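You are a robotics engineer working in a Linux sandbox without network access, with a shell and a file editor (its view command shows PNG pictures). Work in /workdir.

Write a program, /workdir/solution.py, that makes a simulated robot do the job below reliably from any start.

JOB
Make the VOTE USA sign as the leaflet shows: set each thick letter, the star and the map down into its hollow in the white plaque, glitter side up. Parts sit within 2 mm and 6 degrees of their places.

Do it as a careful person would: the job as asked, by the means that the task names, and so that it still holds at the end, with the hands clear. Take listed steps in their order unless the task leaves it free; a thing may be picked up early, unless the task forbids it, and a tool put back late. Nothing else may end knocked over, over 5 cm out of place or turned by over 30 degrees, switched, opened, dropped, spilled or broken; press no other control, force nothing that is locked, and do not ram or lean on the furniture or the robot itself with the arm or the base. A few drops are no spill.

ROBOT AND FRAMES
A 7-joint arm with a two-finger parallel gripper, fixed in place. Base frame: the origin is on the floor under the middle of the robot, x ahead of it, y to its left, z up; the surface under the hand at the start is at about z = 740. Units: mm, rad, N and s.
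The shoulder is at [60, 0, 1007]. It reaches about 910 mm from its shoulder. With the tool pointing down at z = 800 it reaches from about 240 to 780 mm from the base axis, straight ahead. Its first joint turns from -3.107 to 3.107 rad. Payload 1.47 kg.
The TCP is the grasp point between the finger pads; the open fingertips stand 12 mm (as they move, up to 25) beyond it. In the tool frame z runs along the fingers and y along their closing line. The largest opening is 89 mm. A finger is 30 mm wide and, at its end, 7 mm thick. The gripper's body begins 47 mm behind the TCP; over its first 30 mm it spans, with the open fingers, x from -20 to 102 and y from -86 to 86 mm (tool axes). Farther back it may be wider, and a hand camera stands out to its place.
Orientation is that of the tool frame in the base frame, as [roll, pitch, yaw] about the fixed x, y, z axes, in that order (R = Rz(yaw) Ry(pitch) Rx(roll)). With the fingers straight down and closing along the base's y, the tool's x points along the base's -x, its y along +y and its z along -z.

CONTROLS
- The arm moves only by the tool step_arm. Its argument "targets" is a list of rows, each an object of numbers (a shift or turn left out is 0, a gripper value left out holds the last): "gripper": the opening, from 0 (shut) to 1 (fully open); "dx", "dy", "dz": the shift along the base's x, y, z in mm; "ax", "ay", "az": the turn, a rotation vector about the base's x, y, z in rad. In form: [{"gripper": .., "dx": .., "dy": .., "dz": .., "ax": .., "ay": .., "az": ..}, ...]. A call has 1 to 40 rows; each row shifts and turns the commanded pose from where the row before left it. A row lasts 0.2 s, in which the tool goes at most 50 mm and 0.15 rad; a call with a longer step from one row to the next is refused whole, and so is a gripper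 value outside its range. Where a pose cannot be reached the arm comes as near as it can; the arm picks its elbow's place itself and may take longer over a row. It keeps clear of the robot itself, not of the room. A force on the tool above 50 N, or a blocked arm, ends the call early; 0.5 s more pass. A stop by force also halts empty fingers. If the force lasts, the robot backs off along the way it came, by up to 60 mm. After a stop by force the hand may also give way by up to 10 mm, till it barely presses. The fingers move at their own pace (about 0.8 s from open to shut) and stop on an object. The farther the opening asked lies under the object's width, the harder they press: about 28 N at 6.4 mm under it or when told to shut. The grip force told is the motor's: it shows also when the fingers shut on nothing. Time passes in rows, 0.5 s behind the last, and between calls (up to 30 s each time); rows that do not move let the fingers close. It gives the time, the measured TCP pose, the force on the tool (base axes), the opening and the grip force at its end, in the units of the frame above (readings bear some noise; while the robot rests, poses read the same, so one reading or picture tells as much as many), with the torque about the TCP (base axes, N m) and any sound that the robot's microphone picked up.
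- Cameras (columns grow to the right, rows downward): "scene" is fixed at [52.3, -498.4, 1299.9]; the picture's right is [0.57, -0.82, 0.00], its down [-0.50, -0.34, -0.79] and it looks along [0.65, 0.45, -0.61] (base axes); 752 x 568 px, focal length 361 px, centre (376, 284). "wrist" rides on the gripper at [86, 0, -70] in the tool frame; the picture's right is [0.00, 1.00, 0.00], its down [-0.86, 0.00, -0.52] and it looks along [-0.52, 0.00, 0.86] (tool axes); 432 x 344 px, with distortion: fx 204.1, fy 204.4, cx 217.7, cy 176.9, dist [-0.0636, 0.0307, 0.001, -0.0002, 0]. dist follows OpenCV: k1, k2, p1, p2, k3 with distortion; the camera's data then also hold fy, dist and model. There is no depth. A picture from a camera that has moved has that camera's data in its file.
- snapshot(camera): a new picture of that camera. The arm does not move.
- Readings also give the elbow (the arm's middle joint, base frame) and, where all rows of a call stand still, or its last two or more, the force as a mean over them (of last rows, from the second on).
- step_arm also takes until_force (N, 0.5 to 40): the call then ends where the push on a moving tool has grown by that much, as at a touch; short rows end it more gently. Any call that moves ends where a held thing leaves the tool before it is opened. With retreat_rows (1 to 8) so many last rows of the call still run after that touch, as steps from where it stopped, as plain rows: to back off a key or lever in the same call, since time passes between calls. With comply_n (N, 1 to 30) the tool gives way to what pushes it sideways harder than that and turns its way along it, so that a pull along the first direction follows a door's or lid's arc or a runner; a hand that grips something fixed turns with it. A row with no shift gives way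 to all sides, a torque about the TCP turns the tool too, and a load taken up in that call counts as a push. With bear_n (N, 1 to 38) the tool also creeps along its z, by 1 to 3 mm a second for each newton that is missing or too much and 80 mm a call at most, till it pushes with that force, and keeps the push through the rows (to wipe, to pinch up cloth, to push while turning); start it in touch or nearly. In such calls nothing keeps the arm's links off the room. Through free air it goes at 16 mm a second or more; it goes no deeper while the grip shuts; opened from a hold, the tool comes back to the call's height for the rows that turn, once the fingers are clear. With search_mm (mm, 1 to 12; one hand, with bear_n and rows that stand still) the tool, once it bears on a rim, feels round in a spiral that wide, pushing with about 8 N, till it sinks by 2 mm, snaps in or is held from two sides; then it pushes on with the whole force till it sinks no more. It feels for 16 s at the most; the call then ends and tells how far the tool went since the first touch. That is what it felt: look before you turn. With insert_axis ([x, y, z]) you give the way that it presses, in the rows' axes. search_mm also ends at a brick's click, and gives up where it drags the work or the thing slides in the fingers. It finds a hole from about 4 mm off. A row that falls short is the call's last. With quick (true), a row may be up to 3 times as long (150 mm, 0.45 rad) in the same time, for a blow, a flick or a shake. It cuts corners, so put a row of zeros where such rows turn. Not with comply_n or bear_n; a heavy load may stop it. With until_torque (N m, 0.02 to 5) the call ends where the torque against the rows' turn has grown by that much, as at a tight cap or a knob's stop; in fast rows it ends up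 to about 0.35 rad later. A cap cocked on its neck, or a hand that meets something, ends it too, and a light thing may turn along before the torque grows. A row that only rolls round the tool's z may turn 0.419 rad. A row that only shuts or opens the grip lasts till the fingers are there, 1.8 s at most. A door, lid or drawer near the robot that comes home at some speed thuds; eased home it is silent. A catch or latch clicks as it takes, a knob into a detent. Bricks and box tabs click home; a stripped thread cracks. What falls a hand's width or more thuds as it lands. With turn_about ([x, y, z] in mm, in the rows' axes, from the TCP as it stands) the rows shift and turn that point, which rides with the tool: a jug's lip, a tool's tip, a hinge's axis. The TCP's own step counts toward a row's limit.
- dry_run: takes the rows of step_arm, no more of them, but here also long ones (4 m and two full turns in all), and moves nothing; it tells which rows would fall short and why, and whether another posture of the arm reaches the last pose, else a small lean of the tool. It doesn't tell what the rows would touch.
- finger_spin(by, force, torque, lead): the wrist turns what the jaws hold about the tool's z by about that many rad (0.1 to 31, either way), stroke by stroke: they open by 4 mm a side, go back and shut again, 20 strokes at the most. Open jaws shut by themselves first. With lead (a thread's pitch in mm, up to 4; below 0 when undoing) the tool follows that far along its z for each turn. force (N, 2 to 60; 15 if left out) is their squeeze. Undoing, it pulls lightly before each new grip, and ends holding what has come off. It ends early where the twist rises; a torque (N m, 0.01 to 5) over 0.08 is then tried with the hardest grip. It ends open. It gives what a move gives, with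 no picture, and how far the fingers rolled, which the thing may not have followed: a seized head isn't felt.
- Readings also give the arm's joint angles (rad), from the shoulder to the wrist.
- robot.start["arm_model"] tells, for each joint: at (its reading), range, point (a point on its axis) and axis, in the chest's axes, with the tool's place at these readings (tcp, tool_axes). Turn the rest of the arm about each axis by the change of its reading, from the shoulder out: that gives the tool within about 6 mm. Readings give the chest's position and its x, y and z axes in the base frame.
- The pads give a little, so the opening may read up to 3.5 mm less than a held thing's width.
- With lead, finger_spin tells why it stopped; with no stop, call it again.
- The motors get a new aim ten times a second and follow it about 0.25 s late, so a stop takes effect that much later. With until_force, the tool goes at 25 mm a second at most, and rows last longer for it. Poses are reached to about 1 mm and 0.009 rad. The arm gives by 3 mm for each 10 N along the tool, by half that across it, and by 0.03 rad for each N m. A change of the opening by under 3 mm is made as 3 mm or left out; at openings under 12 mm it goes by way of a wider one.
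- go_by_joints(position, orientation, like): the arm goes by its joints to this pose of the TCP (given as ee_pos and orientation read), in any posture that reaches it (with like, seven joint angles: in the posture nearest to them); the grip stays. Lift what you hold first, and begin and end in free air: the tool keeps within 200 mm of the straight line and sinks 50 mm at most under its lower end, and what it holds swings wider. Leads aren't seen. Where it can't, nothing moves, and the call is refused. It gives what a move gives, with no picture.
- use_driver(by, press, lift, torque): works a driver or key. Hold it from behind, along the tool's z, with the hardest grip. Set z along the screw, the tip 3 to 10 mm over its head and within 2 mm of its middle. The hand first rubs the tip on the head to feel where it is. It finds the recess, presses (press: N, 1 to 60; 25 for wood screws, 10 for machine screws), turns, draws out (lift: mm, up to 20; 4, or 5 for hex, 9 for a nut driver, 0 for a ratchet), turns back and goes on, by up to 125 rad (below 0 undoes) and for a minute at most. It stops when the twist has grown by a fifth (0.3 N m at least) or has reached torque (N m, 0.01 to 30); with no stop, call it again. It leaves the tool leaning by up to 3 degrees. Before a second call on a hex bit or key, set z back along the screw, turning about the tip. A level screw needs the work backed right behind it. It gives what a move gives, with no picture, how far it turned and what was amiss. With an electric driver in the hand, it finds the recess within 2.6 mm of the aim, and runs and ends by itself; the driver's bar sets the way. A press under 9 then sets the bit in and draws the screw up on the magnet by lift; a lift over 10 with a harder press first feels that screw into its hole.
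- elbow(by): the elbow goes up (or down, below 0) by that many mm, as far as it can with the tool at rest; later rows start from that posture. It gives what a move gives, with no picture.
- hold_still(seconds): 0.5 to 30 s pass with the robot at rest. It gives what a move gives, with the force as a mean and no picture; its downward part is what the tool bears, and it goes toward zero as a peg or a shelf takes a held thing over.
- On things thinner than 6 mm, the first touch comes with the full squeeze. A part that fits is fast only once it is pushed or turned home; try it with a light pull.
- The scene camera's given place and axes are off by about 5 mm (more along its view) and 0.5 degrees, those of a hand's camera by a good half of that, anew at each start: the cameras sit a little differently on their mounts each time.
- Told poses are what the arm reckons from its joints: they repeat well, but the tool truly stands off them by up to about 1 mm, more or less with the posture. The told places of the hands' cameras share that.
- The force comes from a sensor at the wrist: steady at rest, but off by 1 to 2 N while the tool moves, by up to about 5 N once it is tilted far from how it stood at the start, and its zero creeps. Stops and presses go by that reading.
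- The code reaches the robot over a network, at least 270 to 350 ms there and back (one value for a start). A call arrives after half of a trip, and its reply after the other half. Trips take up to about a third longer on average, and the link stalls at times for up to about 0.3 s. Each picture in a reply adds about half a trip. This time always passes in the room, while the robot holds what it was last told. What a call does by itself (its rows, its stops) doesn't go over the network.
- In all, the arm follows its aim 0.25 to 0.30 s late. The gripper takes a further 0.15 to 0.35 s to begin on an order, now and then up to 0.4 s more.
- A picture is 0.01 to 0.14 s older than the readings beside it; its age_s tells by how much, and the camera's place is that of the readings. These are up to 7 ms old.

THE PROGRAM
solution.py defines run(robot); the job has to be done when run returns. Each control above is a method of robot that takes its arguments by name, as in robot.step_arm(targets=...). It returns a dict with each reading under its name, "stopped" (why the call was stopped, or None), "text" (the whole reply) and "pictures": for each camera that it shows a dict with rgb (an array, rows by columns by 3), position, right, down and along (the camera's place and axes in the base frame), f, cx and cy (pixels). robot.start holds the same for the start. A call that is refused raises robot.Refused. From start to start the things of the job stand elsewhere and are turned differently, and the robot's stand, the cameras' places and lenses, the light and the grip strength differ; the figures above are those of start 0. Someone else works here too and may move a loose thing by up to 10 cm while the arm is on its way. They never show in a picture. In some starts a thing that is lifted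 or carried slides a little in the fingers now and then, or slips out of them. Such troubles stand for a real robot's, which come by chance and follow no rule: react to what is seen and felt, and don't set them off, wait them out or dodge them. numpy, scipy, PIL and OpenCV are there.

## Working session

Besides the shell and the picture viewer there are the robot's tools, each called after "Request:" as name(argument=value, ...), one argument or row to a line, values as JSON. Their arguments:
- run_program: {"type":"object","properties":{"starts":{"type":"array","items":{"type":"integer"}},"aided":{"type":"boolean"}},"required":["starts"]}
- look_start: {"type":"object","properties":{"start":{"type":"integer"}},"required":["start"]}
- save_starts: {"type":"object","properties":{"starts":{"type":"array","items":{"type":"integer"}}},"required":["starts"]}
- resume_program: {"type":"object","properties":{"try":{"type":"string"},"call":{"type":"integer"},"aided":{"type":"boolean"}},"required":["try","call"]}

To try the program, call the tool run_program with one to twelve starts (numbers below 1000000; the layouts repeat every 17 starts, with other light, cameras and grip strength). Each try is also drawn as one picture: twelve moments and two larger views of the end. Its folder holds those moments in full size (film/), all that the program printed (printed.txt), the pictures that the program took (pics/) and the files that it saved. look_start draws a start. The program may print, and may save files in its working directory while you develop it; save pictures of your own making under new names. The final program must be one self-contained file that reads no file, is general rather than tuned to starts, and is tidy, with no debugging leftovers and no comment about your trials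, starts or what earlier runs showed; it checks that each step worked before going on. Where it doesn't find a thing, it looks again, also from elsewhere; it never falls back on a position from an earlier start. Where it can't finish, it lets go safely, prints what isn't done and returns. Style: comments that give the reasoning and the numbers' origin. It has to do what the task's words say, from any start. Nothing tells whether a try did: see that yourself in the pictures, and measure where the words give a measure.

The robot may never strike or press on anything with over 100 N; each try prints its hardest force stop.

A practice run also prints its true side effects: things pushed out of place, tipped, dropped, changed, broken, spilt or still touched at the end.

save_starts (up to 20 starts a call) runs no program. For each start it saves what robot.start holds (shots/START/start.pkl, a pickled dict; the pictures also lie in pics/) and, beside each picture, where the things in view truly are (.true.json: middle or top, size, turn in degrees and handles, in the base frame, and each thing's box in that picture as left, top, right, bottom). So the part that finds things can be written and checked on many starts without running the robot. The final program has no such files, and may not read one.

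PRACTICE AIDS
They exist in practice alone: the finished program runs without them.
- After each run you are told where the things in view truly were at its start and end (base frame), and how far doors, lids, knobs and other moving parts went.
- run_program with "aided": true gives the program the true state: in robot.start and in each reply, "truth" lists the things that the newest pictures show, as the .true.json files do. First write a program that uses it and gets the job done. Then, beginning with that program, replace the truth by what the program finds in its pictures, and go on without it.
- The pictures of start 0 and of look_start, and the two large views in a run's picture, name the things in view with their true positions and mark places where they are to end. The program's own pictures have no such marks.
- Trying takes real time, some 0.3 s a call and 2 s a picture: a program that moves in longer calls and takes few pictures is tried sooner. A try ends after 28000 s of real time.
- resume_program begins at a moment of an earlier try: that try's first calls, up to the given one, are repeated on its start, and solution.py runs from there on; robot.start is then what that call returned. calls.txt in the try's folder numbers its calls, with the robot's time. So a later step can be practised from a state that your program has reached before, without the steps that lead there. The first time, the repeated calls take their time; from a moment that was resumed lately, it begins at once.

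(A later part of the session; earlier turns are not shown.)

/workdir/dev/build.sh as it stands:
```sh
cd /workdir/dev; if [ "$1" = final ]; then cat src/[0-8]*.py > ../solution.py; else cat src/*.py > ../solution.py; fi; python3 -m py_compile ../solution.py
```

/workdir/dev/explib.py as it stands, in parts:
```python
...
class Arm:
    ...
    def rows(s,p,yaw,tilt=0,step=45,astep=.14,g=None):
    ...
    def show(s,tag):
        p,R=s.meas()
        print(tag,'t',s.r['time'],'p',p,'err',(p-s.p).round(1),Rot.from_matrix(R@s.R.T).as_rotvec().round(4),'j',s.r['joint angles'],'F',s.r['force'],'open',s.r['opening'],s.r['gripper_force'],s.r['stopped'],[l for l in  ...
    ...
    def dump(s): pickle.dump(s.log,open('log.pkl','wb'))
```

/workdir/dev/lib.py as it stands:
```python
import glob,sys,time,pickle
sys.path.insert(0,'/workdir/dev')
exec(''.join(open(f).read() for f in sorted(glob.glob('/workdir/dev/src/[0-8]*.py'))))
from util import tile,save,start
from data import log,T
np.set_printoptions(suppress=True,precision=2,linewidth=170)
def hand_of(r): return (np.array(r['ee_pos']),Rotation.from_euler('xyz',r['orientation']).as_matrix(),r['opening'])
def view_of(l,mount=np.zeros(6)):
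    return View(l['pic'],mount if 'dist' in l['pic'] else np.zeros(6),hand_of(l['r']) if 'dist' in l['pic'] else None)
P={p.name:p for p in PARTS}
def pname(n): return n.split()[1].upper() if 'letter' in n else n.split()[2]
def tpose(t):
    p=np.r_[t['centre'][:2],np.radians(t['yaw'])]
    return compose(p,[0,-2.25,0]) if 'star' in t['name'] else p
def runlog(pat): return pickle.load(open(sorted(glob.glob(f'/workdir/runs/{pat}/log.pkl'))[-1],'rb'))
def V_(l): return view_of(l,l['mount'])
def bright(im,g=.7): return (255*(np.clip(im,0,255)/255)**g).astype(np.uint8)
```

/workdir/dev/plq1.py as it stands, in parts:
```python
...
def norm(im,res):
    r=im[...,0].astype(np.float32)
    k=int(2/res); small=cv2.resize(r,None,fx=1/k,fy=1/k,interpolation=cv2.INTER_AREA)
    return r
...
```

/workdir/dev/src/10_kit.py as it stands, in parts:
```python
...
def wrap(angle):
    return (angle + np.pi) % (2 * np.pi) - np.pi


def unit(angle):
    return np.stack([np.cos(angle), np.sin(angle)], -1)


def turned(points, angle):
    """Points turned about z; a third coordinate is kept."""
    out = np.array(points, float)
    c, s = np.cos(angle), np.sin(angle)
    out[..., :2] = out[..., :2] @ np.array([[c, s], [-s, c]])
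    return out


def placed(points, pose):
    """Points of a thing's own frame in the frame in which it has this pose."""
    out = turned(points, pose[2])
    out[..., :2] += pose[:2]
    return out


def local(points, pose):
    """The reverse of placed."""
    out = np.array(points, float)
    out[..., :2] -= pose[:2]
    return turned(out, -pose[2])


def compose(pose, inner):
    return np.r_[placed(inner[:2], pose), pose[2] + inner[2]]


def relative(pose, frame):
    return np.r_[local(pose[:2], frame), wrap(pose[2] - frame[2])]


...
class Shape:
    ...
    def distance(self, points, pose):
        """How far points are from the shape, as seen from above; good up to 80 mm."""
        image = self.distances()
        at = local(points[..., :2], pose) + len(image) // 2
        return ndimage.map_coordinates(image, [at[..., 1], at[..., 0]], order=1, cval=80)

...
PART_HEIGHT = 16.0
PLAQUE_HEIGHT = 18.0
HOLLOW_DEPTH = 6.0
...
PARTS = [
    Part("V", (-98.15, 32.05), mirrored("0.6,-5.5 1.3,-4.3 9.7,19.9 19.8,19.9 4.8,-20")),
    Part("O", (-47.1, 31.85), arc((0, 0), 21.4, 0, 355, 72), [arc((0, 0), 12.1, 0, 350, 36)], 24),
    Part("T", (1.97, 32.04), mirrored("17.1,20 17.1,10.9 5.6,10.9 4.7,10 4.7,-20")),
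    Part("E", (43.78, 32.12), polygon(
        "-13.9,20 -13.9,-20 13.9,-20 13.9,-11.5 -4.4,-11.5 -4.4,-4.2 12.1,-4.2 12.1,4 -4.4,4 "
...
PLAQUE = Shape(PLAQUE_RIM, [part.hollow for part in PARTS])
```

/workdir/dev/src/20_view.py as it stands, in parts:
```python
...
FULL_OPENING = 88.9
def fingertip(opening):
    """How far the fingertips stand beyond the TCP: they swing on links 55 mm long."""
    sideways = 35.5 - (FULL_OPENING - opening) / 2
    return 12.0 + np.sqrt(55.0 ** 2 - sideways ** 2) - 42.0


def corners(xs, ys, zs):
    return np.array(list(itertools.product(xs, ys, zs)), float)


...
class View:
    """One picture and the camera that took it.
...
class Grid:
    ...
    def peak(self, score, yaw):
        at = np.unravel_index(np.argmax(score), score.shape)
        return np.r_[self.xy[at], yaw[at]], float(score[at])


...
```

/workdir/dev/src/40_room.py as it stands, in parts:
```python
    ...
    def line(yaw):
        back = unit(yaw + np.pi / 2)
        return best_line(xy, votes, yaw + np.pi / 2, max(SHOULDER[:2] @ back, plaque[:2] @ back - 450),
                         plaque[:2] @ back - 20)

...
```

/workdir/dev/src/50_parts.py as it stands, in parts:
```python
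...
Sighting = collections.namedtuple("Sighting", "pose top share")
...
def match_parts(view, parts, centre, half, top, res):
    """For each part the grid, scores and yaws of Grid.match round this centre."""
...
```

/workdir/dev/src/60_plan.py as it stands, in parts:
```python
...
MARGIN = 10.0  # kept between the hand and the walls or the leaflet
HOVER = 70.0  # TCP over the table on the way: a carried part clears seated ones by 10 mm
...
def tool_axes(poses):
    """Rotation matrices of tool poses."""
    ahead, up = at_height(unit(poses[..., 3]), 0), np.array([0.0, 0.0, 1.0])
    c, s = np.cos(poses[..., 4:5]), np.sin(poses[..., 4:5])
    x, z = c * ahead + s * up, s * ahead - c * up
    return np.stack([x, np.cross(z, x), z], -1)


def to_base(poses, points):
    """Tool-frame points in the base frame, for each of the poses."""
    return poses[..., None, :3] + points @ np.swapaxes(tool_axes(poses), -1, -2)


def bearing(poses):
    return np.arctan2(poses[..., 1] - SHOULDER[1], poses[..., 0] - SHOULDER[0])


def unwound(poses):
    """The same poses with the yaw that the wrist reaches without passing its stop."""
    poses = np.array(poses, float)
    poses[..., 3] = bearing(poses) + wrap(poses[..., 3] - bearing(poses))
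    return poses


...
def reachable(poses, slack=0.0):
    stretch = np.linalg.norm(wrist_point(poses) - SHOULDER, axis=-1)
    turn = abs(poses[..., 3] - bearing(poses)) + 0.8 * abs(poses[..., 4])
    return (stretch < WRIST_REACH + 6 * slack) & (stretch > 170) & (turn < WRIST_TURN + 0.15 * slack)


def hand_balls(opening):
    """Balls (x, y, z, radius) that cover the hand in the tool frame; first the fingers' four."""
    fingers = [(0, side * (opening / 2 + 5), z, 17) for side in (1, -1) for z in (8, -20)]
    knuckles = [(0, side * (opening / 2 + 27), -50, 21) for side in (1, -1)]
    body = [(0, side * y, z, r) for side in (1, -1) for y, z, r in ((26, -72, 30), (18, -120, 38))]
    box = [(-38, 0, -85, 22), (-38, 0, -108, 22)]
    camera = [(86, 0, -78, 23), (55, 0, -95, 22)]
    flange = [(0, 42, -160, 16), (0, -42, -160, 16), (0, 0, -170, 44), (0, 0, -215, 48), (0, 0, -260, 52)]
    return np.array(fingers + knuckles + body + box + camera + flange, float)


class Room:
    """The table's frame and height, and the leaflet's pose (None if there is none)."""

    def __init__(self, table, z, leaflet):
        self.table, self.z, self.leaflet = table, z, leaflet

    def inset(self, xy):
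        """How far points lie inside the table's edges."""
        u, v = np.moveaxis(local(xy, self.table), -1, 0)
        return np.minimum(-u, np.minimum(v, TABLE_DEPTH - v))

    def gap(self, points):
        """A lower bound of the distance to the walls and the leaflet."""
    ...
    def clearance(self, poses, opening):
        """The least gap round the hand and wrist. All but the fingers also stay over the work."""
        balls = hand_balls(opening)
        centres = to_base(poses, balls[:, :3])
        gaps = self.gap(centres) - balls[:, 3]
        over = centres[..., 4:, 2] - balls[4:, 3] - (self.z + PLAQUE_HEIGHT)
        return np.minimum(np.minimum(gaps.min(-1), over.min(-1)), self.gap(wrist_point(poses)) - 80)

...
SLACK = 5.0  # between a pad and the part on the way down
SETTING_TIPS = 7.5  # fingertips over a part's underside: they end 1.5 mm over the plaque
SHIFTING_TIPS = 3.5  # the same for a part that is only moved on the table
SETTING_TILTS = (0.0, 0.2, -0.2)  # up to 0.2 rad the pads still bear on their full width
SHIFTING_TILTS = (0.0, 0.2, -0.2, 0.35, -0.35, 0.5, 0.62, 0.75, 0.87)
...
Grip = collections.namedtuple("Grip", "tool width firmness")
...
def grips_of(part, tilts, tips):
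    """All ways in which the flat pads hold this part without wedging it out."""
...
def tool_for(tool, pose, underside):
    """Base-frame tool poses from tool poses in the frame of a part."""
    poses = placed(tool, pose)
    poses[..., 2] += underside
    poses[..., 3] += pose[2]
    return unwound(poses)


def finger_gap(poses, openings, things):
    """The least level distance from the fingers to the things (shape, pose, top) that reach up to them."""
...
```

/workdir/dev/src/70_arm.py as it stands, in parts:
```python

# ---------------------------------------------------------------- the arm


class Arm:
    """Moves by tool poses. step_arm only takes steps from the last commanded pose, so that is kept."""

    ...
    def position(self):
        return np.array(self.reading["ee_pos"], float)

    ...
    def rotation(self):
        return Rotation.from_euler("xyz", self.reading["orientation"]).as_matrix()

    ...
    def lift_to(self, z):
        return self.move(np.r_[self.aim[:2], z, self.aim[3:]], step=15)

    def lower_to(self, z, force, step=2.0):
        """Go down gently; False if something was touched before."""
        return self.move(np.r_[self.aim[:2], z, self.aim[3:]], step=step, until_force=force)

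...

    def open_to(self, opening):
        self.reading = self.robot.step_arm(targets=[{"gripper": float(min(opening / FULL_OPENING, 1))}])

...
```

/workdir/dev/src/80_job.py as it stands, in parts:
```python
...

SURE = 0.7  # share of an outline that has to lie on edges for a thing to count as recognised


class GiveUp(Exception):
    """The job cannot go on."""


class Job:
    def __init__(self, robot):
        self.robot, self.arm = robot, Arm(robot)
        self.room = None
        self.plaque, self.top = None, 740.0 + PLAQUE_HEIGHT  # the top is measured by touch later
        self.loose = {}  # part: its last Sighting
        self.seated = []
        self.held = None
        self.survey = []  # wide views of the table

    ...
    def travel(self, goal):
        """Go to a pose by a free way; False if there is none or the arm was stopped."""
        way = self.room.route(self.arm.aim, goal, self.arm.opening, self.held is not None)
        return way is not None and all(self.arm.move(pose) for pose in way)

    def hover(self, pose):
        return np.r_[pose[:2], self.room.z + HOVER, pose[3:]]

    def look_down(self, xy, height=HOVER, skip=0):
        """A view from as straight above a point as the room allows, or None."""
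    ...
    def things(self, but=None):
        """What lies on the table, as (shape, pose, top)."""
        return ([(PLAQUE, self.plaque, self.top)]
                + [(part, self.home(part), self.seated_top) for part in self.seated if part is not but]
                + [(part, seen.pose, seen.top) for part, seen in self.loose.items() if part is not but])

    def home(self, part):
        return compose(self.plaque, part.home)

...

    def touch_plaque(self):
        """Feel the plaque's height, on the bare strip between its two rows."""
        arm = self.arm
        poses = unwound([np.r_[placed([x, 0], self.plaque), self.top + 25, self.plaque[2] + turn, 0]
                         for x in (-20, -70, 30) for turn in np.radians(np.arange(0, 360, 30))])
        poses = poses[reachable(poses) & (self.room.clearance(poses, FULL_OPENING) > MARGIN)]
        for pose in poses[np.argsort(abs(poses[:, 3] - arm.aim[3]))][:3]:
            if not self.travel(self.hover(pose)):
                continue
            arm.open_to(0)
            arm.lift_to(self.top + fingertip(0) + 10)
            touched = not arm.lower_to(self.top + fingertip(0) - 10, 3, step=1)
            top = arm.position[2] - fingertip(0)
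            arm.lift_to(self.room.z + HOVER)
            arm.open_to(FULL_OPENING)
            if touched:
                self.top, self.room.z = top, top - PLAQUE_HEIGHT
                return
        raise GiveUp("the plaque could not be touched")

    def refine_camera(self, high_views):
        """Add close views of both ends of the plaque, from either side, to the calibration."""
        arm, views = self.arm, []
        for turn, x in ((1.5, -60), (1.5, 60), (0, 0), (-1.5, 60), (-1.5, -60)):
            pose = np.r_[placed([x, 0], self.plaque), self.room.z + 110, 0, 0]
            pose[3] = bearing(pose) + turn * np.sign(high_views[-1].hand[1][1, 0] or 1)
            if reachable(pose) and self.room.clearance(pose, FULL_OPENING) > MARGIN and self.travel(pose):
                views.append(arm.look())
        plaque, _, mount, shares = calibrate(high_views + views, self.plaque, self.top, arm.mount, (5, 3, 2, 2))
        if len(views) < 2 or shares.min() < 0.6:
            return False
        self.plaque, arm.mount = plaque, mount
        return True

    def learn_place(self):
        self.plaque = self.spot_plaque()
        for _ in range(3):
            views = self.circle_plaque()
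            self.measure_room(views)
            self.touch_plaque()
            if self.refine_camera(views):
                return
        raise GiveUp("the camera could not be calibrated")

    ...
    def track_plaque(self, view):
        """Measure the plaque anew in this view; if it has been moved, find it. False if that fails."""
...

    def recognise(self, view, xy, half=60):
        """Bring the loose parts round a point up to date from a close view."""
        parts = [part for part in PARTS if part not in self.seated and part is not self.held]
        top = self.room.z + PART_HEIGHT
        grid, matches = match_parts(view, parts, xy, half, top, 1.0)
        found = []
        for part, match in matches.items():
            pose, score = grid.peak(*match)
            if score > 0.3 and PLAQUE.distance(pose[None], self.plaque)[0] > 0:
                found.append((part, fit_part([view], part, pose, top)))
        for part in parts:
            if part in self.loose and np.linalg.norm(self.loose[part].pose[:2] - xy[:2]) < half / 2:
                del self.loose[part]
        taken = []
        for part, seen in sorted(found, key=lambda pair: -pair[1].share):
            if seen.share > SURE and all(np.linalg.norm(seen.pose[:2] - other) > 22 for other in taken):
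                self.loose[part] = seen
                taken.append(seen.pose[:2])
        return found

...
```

```bash
cd /workdir/dev; python3 - <<'E'
import re
s=open('src/70_arm.py').read()
a=s.index('    def lower_to'); b=s.index('    def open_to')
s=s[:a]+'''    def lower_to(self, z, step=2.0):
        """Go down gently; False if something was touched before."""
        aim = self.aim
        if self.move(np.r_[aim[:2], z, aim[3:]], step=step, until_force=TOUCH):
            return True
        # After a touch the commanded pose stays on the rows' line.
        self.aim, self.aim_axes = np.r_[aim[:2], self.position[2], aim[3:]], tool_axes(aim)
        return False

    def settle(self, goal, point, tolerance):
        """Bring a tool-frame point over where it is at the goal, and the yaw to the goal's.

        The joints move in steps worth up to a millimetre at the tool, so the aim is corrected by a
        little less than the miss, again and again, until one of the steps lands close.
        """
        for attempt in range(10):
            shift = goal[:3] + tool_axes(goal) @ point - self.position - self.rotation @ point
            turn = goal[3] - self.pose[3]
            if np.linalg.norm(shift[:2]) < tolerance + 0.03 * attempt and abs(turn) < 0.006 + 0.0005 * attempt:
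                return
            if not self.move(self.aim + (0.7 if attempt else 1) * np.r_[shift[:2], 0, turn, 0]):
                return

'''+s[b:]
s=s.replace('''# ---------------------------------------------------------------- the arm

''','''# ---------------------------------------------------------------- the arm

TOUCH = 3.5  # N; the force reading is off by up to 2 N while the tool moves

''')
open('src/70_arm.py','w').write(s)

s=open('src/80_job.py').read()
a=s.index('    def touch_plaque'); b=s.index('    def refine_camera')
s=s[:a]+'''    def feel(self, places, height):
        """The height that the shut fingers feel at one of these places, within 10 mm; or None."""
        arm, tip = self.arm, fingertip(0)
        poses = unwound([np.r_[xy[:2], height + tip, arm.aim[3] + turn, 0]
                         for xy in places for turn in np.radians(np.arange(0, 360, 15))])
        poses = poses[reachable(poses) & (self.room.clearance(poses, 0) > MARGIN / 2)]
        for pose in poses[np.argsort(abs(poses[:, 3] - arm.aim[3]), kind="stable")][:3]:
            arm.open_to(0)
            if self.travel(self.hover(pose)):
                arm.lift_to(pose[2] + 10)
                touched = not arm.lower_to(pose[2] - 10, step=1.5)
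                height = arm.position[2] - tip
                self.let_go(0)
                return height if touched else None
        arm.open_to(FULL_OPENING)
        return None

    def touch_plaque(self):
        """Feel the plaque's height, on the bare strip between its two rows."""
        top = self.feel(placed([[-20, 0], [-70, 0], [30, 0]], self.plaque), self.top)
        if top is not None:
            self.top, self.room.z = top, top - PLAQUE_HEIGHT
        return top is not None

'''+s[b:]
s=s.replace('''            self.touch_plaque()
            if self.refine_camera(views):''','''            if self.touch_plaque() and self.refine_camera(views):''')
a=s.index('    def recognise')
s=s[:a]+'''    def missing(self):
        return [part for part in PARTS if part not in self.seated and part not in self.loose]

    def recognise(self, view, xy, half, res):
        """Bring the loose parts within half of a point up to date. Gives the places where something
        looks like a part without being recognised, the likeliest first."""
        top = self.room.z + PART_HEIGHT
        grid, matches = match_parts(view, [part for part in PARTS if part not in self.seated], xy, half, top, res)
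        on_table = ((self.room.inset(grid.xy) > 0) & (self.room.gap(grid.points) > 5)
                    & (PLAQUE.distance(grid.points, self.plaque) > 0))
        found, likeness = [], 0
        for part, (score, yaw) in matches.items():
            pose, best = grid.peak(score * on_table, yaw)
            if best > 0.3:
                found.append((part, fit_part([view], part, pose, top)))
            # The pale star and map match about 0.2 lower than the letters.
            likeness = np.maximum(likeness, (score + (0 if part.gold else 0.2)) * on_table)
        taken = []
        for part, seen in sorted(found, key=lambda pair: -pair[1].share):
            if seen.share > SURE and all(np.linalg.norm(seen.pose[:2] - other) > 20 for other in taken):
                self.loose = {other: known for other, known in self.loose.items()
                              if np.linalg.norm(known.pose[:2] - seen.pose[:2]) > 20}
                self.loose[part] = seen
                taken.append(seen.pose[:2])
        for shape, pose, _ in self.things():
            likeness = likeness * (shape.distance(grid.points, pose) > 12)
        places = []
        while np.max(likeness) > 0.55:
            place, _ = grid.peak(likeness, likeness)
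            places.append(place[:2])
            likeness *= np.linalg.norm(grid.xy - place[:2], axis=-1) > 35
        return places

    def search(self, wanted):
        """Look over the table until the wanted parts are found; then closely at doubtful places."""
        start = local(self.plaque[:2], self.room.table)[0] - 250
        spots = [(u, v) for row, u in enumerate(np.arange(-90, start, -170))
                 for v in ((90, 230, 370) if row == 0 else (220, 80) if row % 2 else (80, 220))]
        doubtful = []
        for spot in placed(np.array(spots, float), self.room.table):
            if not set(wanted) & set(self.missing()):
                return
            view = self.look_down(spot, 170)
            doubtful += self.recognise(view, spot, 150, 1.5) if view else []
        visited = []
        for place in doubtful:
            known = visited + [seen.pose[:2] for seen in self.loose.values()]
            if set(wanted) & set(self.missing()) and all(np.linalg.norm(xy - place) > 25 for xy in known):
                visited.append(place)
                view = self.look_down(place)
                if view:
                    self.recognise(view, place, 60, 1.0)

    def locate(self, part):
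        """A fresh view from above in which the part is recognised, or None."""
        for _ in range(4):
            if part not in self.loose:
                self.search([part])
            if part not in self.loose:
                return None
            xy = self.loose.pop(part).pose[:2]
            for skip, half in ((0, 60), (3, 120)):  # the second view is from elsewhere, against glare
                view = self.look_down(xy, HOVER + 20 * skip, skip)
                if view:
                    self.recognise(view, xy, half, 1.0)
                if part in self.loose:
                    if skip == 0 and np.linalg.norm(self.loose[part].pose[:2] - xy) < 15:
                        return view
                    break
        return None

    # ------------------------------------------------------------ choosing grips

    def grip_costs(self, grips, pose, underside, slack, things):
        """Tool poses for these grips on a part at this pose, and how awkward each is (inf: impossible)."""
        poses = tool_for(grips.tool, pose, underside)
        openings = grips.width + 2 * slack
        room = self.room.clearance(poses, openings)
        cost = np.full(len(poses), np.inf)
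        good = reachable(poses) & (room > MARGIN / 2) & (openings < FULL_OPENING)
        fingers = finger_gap(poses[good], openings[good], things)
        cost[good] = np.where(fingers > 2, 4 / np.maximum(fingers, 1) + 15 / room[good], np.inf)
        return poses, cost

    def setting_costs(self, part):
        """The grips that can set a part into its hollow, what each costs there, and the part's turn
        against the hollow (other than 0 only for a symmetric part)."""
        grips = grips_of(part, SETTING_TILTS, SETTING_TIPS)
        twists = np.arange(part.symmetry) * 2 * np.pi / part.symmetry
        # Across the part's height the fingers come to stand in the free strips beside its row.
        costs = np.array([2 * abs(np.sin(grips.tool[:, 3] + twist)) + self.grip_costs(
            grips, self.home(part) + [0, 0, twist], self.top - HOLLOW_DEPTH, RELEASE, self.things(but=part))[1]
            for twist in twists])
        cost = costs.min(0) + 6 * abs(grips.tool[:, 4]) - 0.4 * grips.firmness + 0.03 * grips.width
        good = np.isfinite(cost) & (grips.firmness > 3)
        return Grip(*(column[good] for column in grips)), cost[good], twists[costs.argmin(0)][good]

    def setting_grip(self, part):
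        """The best grip by which a part can be taken where it lies and set into its hollow:
        (tool pose, width, turn of the part against its hollow), or None."""
        grips, there, twists = self.setting_costs(part)
        poses, here = self.grip_costs(grips, self.loose[part].pose, self.room.z, SLACK, self.things(but=part))
        if not np.isfinite(here).any():
            return None
        k = np.argmin(here + there)
        return poses[k], grips.width[k], twists[k]

    def shifting_grip(self, part):
        """The best of all grips by which a part can be taken where it lies: (tool pose, width), or None."""
        grips, seen = grips_of(part, SHIFTING_TILTS, SHIFTING_TIPS), self.loose[part]
        poses, cost = self.grip_costs(grips, seen.pose, seen.top - PART_HEIGHT, SLACK, self.things(but=part))
        cost += 4 * abs(grips.tool[:, 4]) - 0.4 * grips.firmness + 0.02 * grips.width
        k = np.argmin(cost)
        return (poses[k], grips.width[k]) if np.isfinite(cost[k]) else None

    def roomy_poses(self, part, tool, width):
        """Poses on free table, the best first, at which a part can be set down with the tool at this
        pose in its frame and then be taken by a grip that sets it into its hollow."""
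        others = self.things(but=part)
        spots = placed(corners(np.arange(-900, -60, 15), np.arange(55, 330, 15), [self.room.z]), self.room.table)
        free = np.min([shape.distance(spots, pose) for shape, pose, _ in others], 0) - part.radius
        free = np.minimum(free, self.room.gap(spots) - part.radius - 10)
        cost = 0.01 * np.linalg.norm(spots[:, :2] - self.plaque[:2], axis=1) + 100 / np.clip(free, 1, 40)
        # The table left of the plaque belongs to the next job.
        cost += 3 * (local(spots, self.room.table)[:, 0] < local(self.plaque[:2], self.room.table)[0])
        grips, there, _ = self.setting_costs(part)
        now = Grip(tool[None], np.array([width]), None)
        tried = []
        for spot in spots[np.argsort(cost)][np.sort(cost) < 20]:
            if any(np.linalg.norm(spot - other) < 40 for other in tried):
                continue
            tried.append(spot)
            poses = [np.r_[spot[:2], yaw] for yaw in np.radians(np.arange(0, 360, 20))]
            costs = [self.grip_costs(now, pose, self.room.z, SLACK, others)[1][0]
                     + np.min(there + self.grip_costs(grips, pose, self.room.z, SLACK + 3, others)[1], initial=np.inf)
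                     + 0.2 * abs(wrap(pose[2] + tool[3] - bearing(spot))) for pose in poses]
            if np.isfinite(min(costs)):
                yield poses[np.argmin(costs)]

    # ------------------------------------------------------------ handling

    def pick(self, part, top_view, pose, width):
        """Take a part with the tool at this pose; False if it is not where it was or was not caught.

        The camera sees the gripped part at a slant, so it tells well where that lies between the pads
        but badly where along them. The latter is therefore taken from the view from above.
        """
        arm, seen = self.arm, self.loose[part]
        if not self.travel(self.hover(pose)):
            return False
        arm.open_to(width + 2 * SLACK)
        again = fit_part([top_view, arm.look()], part, seen.pose, seen.top, play=0.3)
        if again.share < 0.4 or np.linalg.norm(again.pose[:2] - seen.pose[:2]) > 1.5:
            self.let_go(arm.opening)
            return False
        arm.lift_to(pose[2] + 20)
        arm.settle(pose, np.zeros(3), 0.6)
        down = arm.lower_to(pose[2])
        before = fit_part([arm.look()], part, again.pose, again.top)
        if not down or before.share < 0.3 or np.linalg.norm(before.pose[:2] - again.pose[:2]) > 3:
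            self.let_go(arm.opening)
            return False
        arm.open_to(0)
        if abs(arm.opening + 1.5 - width) > 4:
            self.let_go(width + 2 * SLACK)
            return False
        after = fit_part([arm.look()], part, before.pose, again.top)
        level = arm.pose[[0, 1, 3]]
        xy = placed([local(again.pose[:2], level)[0], local(after.pose[:2], level)[1]], level)
        yaw = again.pose[2] + after.pose[2] - before.pose[2]
        origin = (np.r_[xy, seen.top - PART_HEIGHT] - arm.position) @ arm.rotation
        self.hold = Hold(part, origin, yaw - level[2], arm.opening)
        del self.loose[part]
        arm.lift_to(self.room.z + HOVER)
        return True

    def still_held(self):
        return self.arm.opening > self.hold.opening - 8

    def let_go(self, opening):
        self.hold = None
        self.arm.open_to(opening)
        self.arm.lift_to(self.room.z + HOVER)
        self.arm.open_to(FULL_OPENING)

    def tool_at(self, pose, underside):
        """The tool pose that brings the held part to this pose, with its underside at this height."""
        tool = np.r_[0, 0, 0, pose[2] - self.hold.heading, self.arm.aim[4]]
        tool[:3] = np.r_[pose[:2], underside] - tool_axes(tool) @ self.hold.origin
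        return unwound(tool)

    def set_down(self, pose):
        """Set the held part on the table at this pose; False if that cannot be done."""
        arm, goal = self.arm, self.tool_at(pose, self.room.z)
        if not self.travel(self.hover(goal)):
            return False
        arm.lift_to(goal[2] + PART_HEIGHT + 12)
        arm.lower_to(goal[2] - 4)
        if arm.position[2] > goal[2] + PART_HEIGHT - 3:  # it stands on something
            arm.lift_to(self.room.z + HOVER)
            return False
        self.loose[self.hold.part] = Sighting(pose, self.room.z + PART_HEIGHT, 1)
        self.let_go(self.hold.opening + 2 * SLACK)
        return True

    def insert(self, twist):
        """Set the held part into its hollow; False if it does not go in.

        The errors of sight and arm together are about as large as the clearance, and the plaque is
        too light to be searched on under pressure. So the part is lowered with a light touch, and
        lifted and moved a little for as long as it lands on the rim.
        """
        arm, part = self.arm, self.hold.part

        def goal(offset):
            return self.tool_at(compose(self.home(part), offset) + [0, 0, twist], self.top - HOLLOW_DEPTH)

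        for _ in range(3):
            over = self.hover(goal(OFFSETS[0]))
            if not (self.travel(over) and self.track_plaque(arm.look())):
                return False
            if np.linalg.norm(self.hover(goal(OFFSETS[0])) - over) < 5:
                break
        floor = goal(OFFSETS[0])[2]
        arm.move(goal(OFFSETS[0]) + [0, 0, HOLLOW_DEPTH + 16, 0, 0])
        arm.lower_to(floor + HOLLOW_DEPTH + 2.5)
        for count, offset in enumerate(OFFSETS):
            if count % 7 == 0 and not self.track_plaque(arm.look()):
                break
            arm.settle(goal(offset), self.hold.origin, 0.25)
            arm.lower_to(floor - 3, step=1)
            if not self.still_held():
                break
            if arm.position[2] < floor + HOLLOW_DEPTH - 2.5:
                self.seated.append(part)
                self.let_go(self.hold.opening + 1.5 + 2 * RELEASE)
                return True
            arm.lift_to(arm.position[2] + 2)
        arm.lift_to(self.room.z + HOVER)
        return False

    def is_seated(self, part):
        """A part that leans on the rim of its hollow stands at least 3 mm too high in the middle."""
        top = self.feel([self.home(part)], self.seated_top)
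        return top is not None and abs(top - self.seated_top) < 2

    def shift(self, part):
        """Bring a part to a roomy spot; False if it cannot be gripped."""
        view = self.locate(part)
        grip = view and self.shifting_grip(part)
        if not grip:
            return False
        pose, width = grip
        seen = self.loose[part]
        tool = np.r_[local(pose[:2], seen.pose), pose[2] - seen.top + PART_HEIGHT, pose[3] - seen.pose[2], pose[4]]
        targets = list(itertools.islice(self.roomy_poses(part, tool, width), 3))
        if targets and self.pick(part, view, pose, width):
            self.put_away(targets + [seen.pose])
        return bool(targets)

    def put_away(self, poses):
        """Set the held part down at the first of these poses that works, unless it has been lost."""
        for pose in poses:
            if self.still_held() and self.set_down(pose):
                return
        if self.still_held():
            raise GiveUp("a part could not be set down")
        part, xy = self.hold.part, self.arm.position
        self.let_go(self.arm.opening)
        self.loose[part] = Sighting(np.r_[xy[:2], 0], self.room.z + PART_HEIGHT, 0)

    def place(self, part):
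        for _ in range(6):
            view = self.locate(part)
            if view is None:
                return False
            grip, lay = self.setting_grip(part), self.loose[part].pose
            if grip is None:
                if not self.shift(part):
                    return False
                continue
            pose, width, twist = grip
            if not self.pick(part, view, pose, width):
                continue
            if not self.insert(twist):
                self.put_away([lay])
            elif self.is_seated(part):
                return True
            else:
                return False
        return False

    def run(self):
        self.learn_place()
        self.search(PARTS)
        for part in PARTS:
            self.place(part)


def run(robot):
    Job(robot).run()
'''
s=s.replace('self.held is not None','self.hold is not None').replace('self.held = None\n        self.survey = []  # wide views of the table','self.hold = None')
s=s.replace('''class GiveUp''','''RELEASE = 3.0  # by which each pad opens from a seated part

# Where a part is tried in its hollow: the middle, then two rings of a lattice finer than the play.
OFFSETS = np.array([(0, 0, 0)] + [(*(radius * unit(angle)), 0) for radius, count in ((0.9, 6), (1.7, 12))
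                                  for angle in np.arange(count) * 2 * np.pi / count])

# origin: the middle of the held part's underside, in the tool frame. heading: its yaw less the tool's.
Hold = collections.namedtuple("Hold", "part origin heading opening")


class GiveUp''').replace('recognised\n\n\nRELEASE','recognised\nRELEASE')
open('src/80_job.py','w').write(s)

s=open('src/60_plan.py').read()
a=s.index('def hand_balls'); b=s.index('class Room')
s=s[:a]+'''# Balls that cover the hand: x, y, z and radius in the tool frame, and the share of the opening by
# which they move along y. They are the fingers, knuckles, body, side box, camera and flange.
HAND_BALLS = np.array(
    [(0, side * 5, z, 17, side / 2) for side in (1, -1) for z in (8, -20)]
    + [(0, side * 27, -50, 21, side / 2) for side in (1, -1)]
    + [(0, side * y, z, r, 0) for side in (1, -1) for y, z, r in ((26, -72, 30), (18, -120, 38))]
    + [(-38, 0, -85, 22, 0), (-38, 0, -108, 22, 0), (86, 0, -78, 23, 0), (55, 0, -95, 22, 0)]
    + [(0, 42, -160, 16, 0), (0, -42, -160, 16, 0), (0, 0, -170, 44, 0), (0, 0, -215, 48, 0), (0, 0, -260, 52, 0)])


'''+s[b:]
s=s.replace('''        balls = hand_balls(opening)
        centres = to_base(poses, balls[:, :3])
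        gaps = self.gap(centres) - balls[:, 3]
        over = centres[..., 4:, 2] - balls[4:, 3] - (self.z + PLAQUE_HEIGHT)
''','''        spread = np.multiply.outer(opening, HAND_BALLS[:, 4:] * [0, 1, 0])
        centres, radii = to_base(poses, HAND_BALLS[:, :3] + spread), HAND_BALLS[:, 3]
        gaps = self.gap(centres) - radii
        over = centres[..., 4:, 2] - radii[4:] - (self.z + PLAQUE_HEIGHT)
''')
open('src/60_plan.py','w').write(s)
E
cat > src/99_debug.py <<'E'

import pickle, time, sys, traceback, inspect
np.set_printoptions(suppress=True, precision=2, linewidth=200)
LOG=[]; OUT=open('notes.txt','w'); CTX={}
def note(*a):
    j=CTX.get('job')
    print('%5.0f'%(j.arm.reading['time'] if j else 0),*[round(float(x),2) if isinstance(x,(float,np.floating)) else x for x in a],file=OUT,flush=True)
def callers(n=3): 
    f=sys._getframe(2); o=[]
    while f and len(o)<n:
        if f.f_code.co_name not in('g','<genexpr>'): o.append(f.f_code.co_name)
        f=f.f_back
    return '/'.join(o)
def look(self):
    r=self.robot.snapshot(camera='wrist'); j=CTX['job']
    tag=callers()
    LOG.append(dict(tag=tag,pic=r['pictures']['wrist'],truth=r.get('truth'),mount=self.mount,r={k:v for k,v in self.reading.items() if k not in('pictures','truth')},hold=j.hold and (j.hold.part.name,)+tuple(j.hold[1:]),top=j.top,plaque=j.plaque,seated=[p.name for p in j.seated],loose={p.name:tuple(s) for p,s in j.loose.items()},room=j.room and (j.room.table,j.room.z,j.room.leaflet)))
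    note('#%d'%(len(LOG)-1),tag,self.pose)
    return View(r['pictures']['wrist'], self.mount, (self.position, self.rotation, self.opening))
Arm.look=look
_move=Arm.move
def move(self,goal,*a,**k):
    ok=_move(self,goal,*a,**k); c=callers(3); j=CTX['job']; st=self.reading['stopped'] or ''
    if 'lower_to/insert' in c and k.get('step')==1 and j.hold:
        p=self.position+self.rotation@j.hold.origin; h=j.home(j.hold.part); yaw=self.pose[3]+j.hold.heading
        per=2*np.pi/j.hold.part.symmetry
        note('TOUCH',j.hold.part.name,'%.2f %.2f %.2f %.2f'%(*turned(p[:2]-h[:2],-self.pose[3]),np.degrees((yaw-h[2]+per/2)%per-per/2),p[2]-j.top+6),'op',self.opening-j.hold.opening,'' if 'changed by' in st else st[:200] or 'NOSTOP')
    elif not ok and not ('changed by' in st and ('feel' in c or 'set_down' in c)): note('STOP',c,self.pose-goal,self.reading['force'],self.opening,st[:200],'reach' if 'out of reach' in self.reading['text'] else '')
    return ok
Arm.move=move
def spy(name,show=lambda r:r,quiet=lambda r:False):
    if not hasattr(Job,name): return
    f=getattr(Job,name)
    def g(self,*a,**k):
        r=f(self,*a,**k)
        if not quiet(r): note('  ',name,*[x.name for x in a if isinstance(x,Part)],show(r))
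        return r
    setattr(Job,name,g)
_fit=fit_part
def fit_part(views,part,*a,**k):
    r=_fit(views,part,*a,**k); c=callers(1); j=CTX['job']
    if c=='recognise': CTX.setdefault('f',[]).append('%s%.2f'%(part.name,r.share))
    else: note('   fit',c,part.name,relative(r.pose,j.arm.pose[[0,1,3]])*[1,1,57.3],r.top-j.top,r.share)
    return r
spy('recognise',lambda r:(len(r),' '.join(CTX.pop('f',[]))))
for n in 'pick insert is_seated place shift set_down setting_grip shifting_grip rescue'.split(): spy(n)
spy('feel',lambda r:r and r-CTX['job'].top); spy('track_plaque',quiet=lambda r:r); spy('travel',quiet=lambda r:r); spy('locate',quiet=lambda r:r)
_init=Job.__init__
def init(self,robot):
    CTX['job']=self; _init(self,robot)
Job.__init__=init
_run=run
def run(robot):
    try: _run(robot)
    except Exception: traceback.print_exc(); traceback.print_exc(file=OUT)
    finally:
        j=CTX['job']; note('END',''.join(p.name for p in j.seated),j.top,'cpu',time.process_time())
        pickle.dump(LOG,open('log.pkl','wb'))
E
sh build.sh; cat > t11.py <<'E'
from lib import *
L=runlog('010_start12'); l=[l for l in L if l['tag'].startswith('pick') or l['tag'].startswith('still')][0]
room=pickle.load(open('room.pkl','rb')); print(type(room), room[12] if not isinstance(room,list) else room[12])
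E
python3 t11.py
```

```text
<class 'dict'> (array([ 253.59, -530.68,   -1.57]), array([ 557.23, -144.63,   -1.57]))
```

Request:
run_program(
  starts=[29,17],
  aided=true,
)

```text
start 29: the program ran to its end; ended at 1472 s after 925 calls; force stops 0; side effects: none; picture: runs/011_start29/film.png
truly, at the start (base frame, mm): sign plaque middle [446.0, -69.0, 749.0], turned -90.0 degrees; thick v letter middle [339.0, -343.0, 748.0], turned 59.0 degrees; thick o letter middle [361.0, -261.0, 748.0], turned -165.0 degrees; thick t letter middle [484.0, -393.0, 748.0], turned -119.0 degrees; thick e letter middle [507.0, -290.0, 748.0], turned -60.0 degrees; thick u letter middle [409.0, -344.0, 748.0], turned -88.0 degrees; thick s letter middle [321.0, -434.0, 748.0], turned 74.0 degrees; thick a letter middle [400.0, -437.0, 748.0], turned 139.0 degrees; thick red star middle [502.0, -474.0, 748.0], turned 33.0 degrees; thick glitter map inlay middle [323.0, -12.0, 748.0], turned 57.0 degrees; sign leaflet middle [651.0, -145.0, 873.0], turned -90.0 degrees; thumb nut middle [340.0, 241.0, 746.0], turned -90.0 degrees; clamp frame middle [455.0, 290.0, 757.0], turned -88.0 degrees; frame rest middle [455.0, 290.0, 746.0], turned -90.0 degrees; thumb nut middle [320.0, 299.0, 746.0], turned -90.0 degrees
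truly, at the end (base frame, mm): sign plaque middle [441.0, -74.0, 749.0], turned -92.0 degrees; thick v letter middle [477.0, 23.0, 760.0], turned -92.0 degrees; thick o letter middle [475.0, -28.0, 760.0], turned 7.0 degrees; thick t letter middle [473.0, -76.0, 760.0], turned -92.0 degrees; thick e letter middle [471.0, -119.0, 760.0], turned -92.0 degrees; thick u letter middle [413.0, 24.0, 760.0], turned -93.0 degrees; thick s letter middle [412.0, -19.0, 760.0], turned 88.0 degrees; thick a letter middle [409.0, -69.0, 760.0], turned -94.0 degrees; thick red star middle [466.0, -171.0, 760.0], turned 124.0 degrees; thick glitter map inlay middle [406.0, -148.0, 760.0], turned -92.0 degrees; sign leaflet middle [651.0, -145.0, 873.0], turned -90.0 degrees; thumb nut middle [340.0, 241.0, 746.0], turned -90.0 degrees; clamp frame middle [455.0, 290.0, 757.0], turned -88.0 degrees; frame rest middle [455.0, 290.0, 746.0], turned -90.0 degrees

start 17: the program ran to its end; ended at 1267 s after 806 calls; force stops 0; side effects: none; picture: runs/011_start17/film.png
truly, at the start (base frame, mm): sign plaque middle [398.0, 309.0, 749.0], turned -52.0 degrees; thick v letter middle [659.0, -3.0, 748.0], turned -31.0 degrees; thick o letter middle [530.0, 152.0, 748.0], turned 130.0 degrees; thick t letter middle [591.0, 190.0, 748.0], turned 27.0 degrees; thick e letter middle [551.0, -65.0, 748.0], turned -162.0 degrees; thick u letter middle [783.0, 148.0, 748.0], turned -157.0 degrees; thick s letter middle [668.0, 120.0, 748.0], turned -48.0 degrees; thick a letter middle [376.0, 149.0, 748.0], turned 105.0 degrees; thick red star middle [443.0, 60.0, 748.0], turned 103.0 degrees; thick glitter map inlay middle [566.0, 54.0, 748.0], turned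 -50.0 degrees
truly, at the end (base frame, mm): sign plaque middle [398.0, 309.0, 749.0], turned -52.0 degrees; thick v letter middle [363.0, 407.0, 760.0], turned -53.0 degrees; thick o letter middle [395.0, 367.0, 760.0], turned -132.0 degrees; thick t letter middle [424.0, 328.0, 760.0], turned -52.0 degrees; thick e letter middle [450.0, 295.0, 760.0], turned -52.0 degrees; thick u letter middle [314.0, 366.0, 760.0], turned -52.0 degrees; thick s letter middle [340.0, 332.0, 760.0], turned -52.0 degrees; thick a letter middle [370.0, 294.0, 760.0], turned -52.0 degrees; thick red star middle [481.0, 252.0, 760.0], turned -124.0 degrees; thick glitter map inlay middle [419.0, 230.0, 760.0], turned -52.0 degrees; sign leaflet middle [601.0, 387.0, 873.0], turned -44.0 degrees; clamp frame middle [152.0, 562.0, 757.0], turned -43.0 degrees
```

```bash
cd /workdir/runs; for r in 011_start29 011_start17; do echo == $r; grep -E 'TOUCH|STOP|insert |feel|place |shift |END|False|None' $r/notes.txt | grep -v '#' | cut -c1-150 | awk '{ if ($2=="TOUCH") printf "%s(%s %s %s z%s) ", $3,$4,$5,$6,$7; else if ($2=="insert"||$2=="feel") printf "[%s %s] ",$2,$3; else print }'; done
```

```text
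== 011_start29
[feel -0.47]   121    pick V False
V(-0.35 0.42 0.07 z6.50) V(1.52 -0.08 -0.04 z0.60) [insert True] [feel 10.0]   203    place V True
O(-0.72 -0.29 0.22 z0.50) [insert True] [feel 10.2]   256    place O True
T(-0.23 0.13 0.21 z0.00) [insert True] [feel 10.0]   309    place T True
  328 STOP lift_to/pick/place [ 2.49  0.14  0.27 -0.01  0.01] [-0.2, 0.0, -0.2] 29.1 stopped in row 4: the held thing left the tool; the commanded pos
E(-0.00 0.04 -0.04 z-1.90) [insert False] E(-0.65 0.01 0.16 z-0.00) [insert True] [feel 10.2]   420    place E True
U(-0.19 -0.68 -0.02 z5.70) U(1.10 0.54 -0.02 z6.00) U(0.11 0.16 -0.02 z0.10) [insert True] [feel 10.3]   504    place U True
S(-0.33 -0.50 -0.15 z-0.10) [insert True] [feel 10.0]   562    place S True
A(0.25 0.02 0.08 z8.90) A(-0.64 -0.28 -0.38 z9.00) A(0.17 -0.85 0.14 z8.00) A(0.55 -1.38 -0.04 z4.10) A(0.75 0.03 0.02 z4.40) A(0.76 0.95 0.08 z4.10) A(-0.61 0.86 0.19 z4.30) A(-2.29 -0.15 -0.03 z4.30) A(-1.22 -0.52 0.02 z4.10) A(-0.66 -1.63 0.14 z4.10) A(-0.23 -1.98 0.14 z4.00) A(0.81 -1.67 -0.26 z4.20) A(1.18 -1.15 -0.26 z4.30) A(1.50 0.60 0.25 z4.20) A(1.24 0.76 0.01 z4.61) A(0.75 1.35 -0.16 z3.90) A(-0.18 1.72 0.12 z4.10) A(-0.71 1.69 -0.05 z4.30) A(-1.85 0.73 0.24 z4.00) [insert False] A(-0.31 -0.54 -0.26 z5.90) A(-1.40 -0.73 -0.26 z6.10) A(-0.34 -1.05 -0.37 z5.90) A(0.57 -1.21 0.14 z6.20) A(0.37 0.04 0.14 z5.90) A(0.48 0.79 0.14 z6.10) A(-0.66 1.30 0.14 z6.30) A(-1.82 0.41 -0.35 z6.20) A(-1.17 -0.96 0.17 z5.60) A(-0.27 -1.39 0.17 z5.50) A(-0.54 -1.75 0.17 z5.60) A(1.29 -0.77 0.17 z6.40) A(1.21 -1.08 0.17 z6.30) A(1.35 -0.26 0.17 z6.10) A(1.13 0.55 0.17 z6.20) A(1.13 0.46 -0.35 z6.10) A(-0.13 1.23 0.17 z6.10) A(-1.37 1.12 -0.35 z6.10) A(-1.33 0.77 0.17 z6.10) [insert False]   999 STOP travel/set_down/put_away [ 0.97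 -1.    0.07 -0.01 -0.  ] [-0.6, 0.7, -0.8] 0.0 stopped in row 19: the held thing left the tool; the command
  999    travel False
  999    set_down False
A(-0.45 -0.52 -0.30 z6.10) A(-0.31 0.23 -0.24 z6.10) A(-0.43 -0.82 -0.24 z0.20) [insert True] [feel 10.2]  1076    place A True
 1102 STOP travel/insert/place [  4.81 -42.39  -0.03  -0.05  -0.  ] [-1.2, 0.5, -0.6] 24.3 stopped in row 7: the held thing left the tool; the command
 1102    travel False
[insert False] star(0.15 -0.00 -0.07 z0.11) [insert True] [feel 10.0]  1166    place star True
map(-0.29 0.03 0.08 z6.00) map(-1.41 0.24 0.08 z6.20) map(-0.55 -0.82 0.08 z5.70) map(-0.11 -0.62 0.08 z5.80) map(1.16 -0.12 0.08 z5.60) map(0.08 0.71 0.08 z6.10) map(-0.63 0.16 0.08 z5.90) map(-1.48 -0.52 0.06 z6.00) map(-1.53 -1.60 0.06 z6.10) map(-0.01 -1.94 0.06 z6.30) map(0.51 -0.77 0.06 z5.60) map(0.51 -0.51 0.06 z5.50) map(1.00 -0.37 0.06 z5.70) map(0.77 0.12 -0.23 z6.00) map(0.92 1.40 -0.06 z6.40) map(0.17 2.06 -0.18 z6.50) map(-0.49 1.83 -0.18 z6.20) map(-1.78 1.05 -0.18 z6.30) map(-1.40 0.11 -0.18 z5.90) [insert False] map(-0.18 -0.45 -0.34 z5.69) map(-0.40 -0.85 0.18 z5.79) map(0.23 -0.55 0.18 z-0.11) [insert True] [feel 10.1]  1472    place map True
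 1472 END VOTEUSAstarmap 757.53 cpu 37.09
== 011_start17
[feel 0.23]   131 STOP lower_to/insert/place [-0.89  0.28 -0.4  -0.    0.  ] [0.1, -0.4, 0.1] 40.0 stopped in row 8: the force on the tool changed by as much as w
V(0.32 -0.06 -0.03 z8.10) V(-0.96 -0.59 -0.03 z8.20) V(-0.52 -0.68 -0.03 z8.00) V(0.53 -1.10 0.03 z8.20) V(1.10 -0.53 0.03 z8.20) V(0.41 0.88 0.03 z7.90) V(0.25 0.50 0.03 z8.00) V(-1.30 -0.11 0.39 z8.00) V(-1.39 -0.96 0.45 z8.40) V(-0.91 -1.84 -0.06 z8.20) V(-0.11 -1.44 -0.06 z8.20) V(0.55 -2.11 -0.06 z8.30) V(1.40 -0.99 -0.06 z8.40) V(1.53 0.16 0.39 z8.20) V(1.28 1.24 0.03 z8.10) V(1.03 1.60 0.02 z8.10) V(-0.43 1.83 0.02 z8.20) V(-1.22 1.26 0.03 z7.90) V(-1.54 0.51 0.03 z7.90) [insert False] V(0.25 -0.08 -0.20 z6.20) V(-0.60 0.31 0.26 z5.60) V(-0.64 0.12 -0.09 z5.80) V(0.89 -0.73 0.31 z6.30) V(0.92 0.15 0.26 z5.90) V(0.27 0.44 -0.09 z0.20) [insert True] [feel 10.0]   435    place V True
O(0.75 0.24 -0.21 z6.40) O(-0.64 -0.08 0.30 z0.40) [insert True] [feel 9.9]   504    place O True
T(-0.08 0.45 -0.28 z-0.01) [insert True] [feel 9.7]   555    place T True
E(0.18 0.39 0.19 z1.20) [insert True] [feel 9.5]   607    place E True
U(0.04 -0.23 -0.15 z6.40) U(-0.37 -0.27 -0.02 z8.50) U(-0.20 -1.17 -0.02 z8.40) U(1.06 -1.16 0.44 z8.30) U(0.86 0.15 -0.07 z8.40) U(0.67 0.86 0.44 z8.40) U(0.41 1.05 0.50 z8.30) U(-1.96 0.52 -0.17 z8.40) U(-1.59 -0.93 -0.17 z8.40) U(-1.11 -1.95 -0.17 z8.60) U(-0.05 -1.62 -0.17 z8.30) U(0.87 -1.58 -0.17 z8.30) U(1.98 -0.96 -0.17 z8.40) U(1.49 -0.44 -0.17 z8.30) U(1.15 1.07 -0.18 z8.30) U(1.94 1.32 0.34 z8.40) U(0.40 1.88 -0.18 z8.29) U(-1.11 1.72 -0.14 z8.29) U(-1.33 -0.15 -0.03 z8.49) [insert False] U(0.21 -0.58 0.37 z6.30) U(-1.09 0.17 -0.21 z5.61) U(0.40 -1.63 0.32 z6.50) U(0.63 -0.50 -0.22 z6.50) U(0.85 -0.54 -0.17 z6.10) U(0.65 0.50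 -0.17 z6.30) U(-0.43 1.23 -0.17 z0.40) [insert True] [feel 9.9]   955    place U True
S(-0.08 -0.60 -0.02 z0.10) [insert True] [feel 9.9]  1010    place S True
A(0.19 0.20 0.32 z5.60) A(-0.76 -0.78 -0.14 z0.10) [insert True] [feel 9.7]  1088    place A True
star(-0.23 -0.14 0.17 z5.11) star(-0.80 -0.13 0.17 z5.81) star(-0.72 -1.39 0.17 z5.91) star(0.97 -1.16 0.17 z5.91) star(1.24 0.12 0.17 z6.01) star(0.69 0.47 0.17 z5.91) star(-0.45 0.60 0.17 z0.11) [insert True] [feel 9.8]  1208    place star True
map(-0.42 -0.34 0.04 z0.11) [insert True] [feel 9.8]  1267    place map True
 1267 END VOTEUSAstarmap 758.23 cpu 24.78
```

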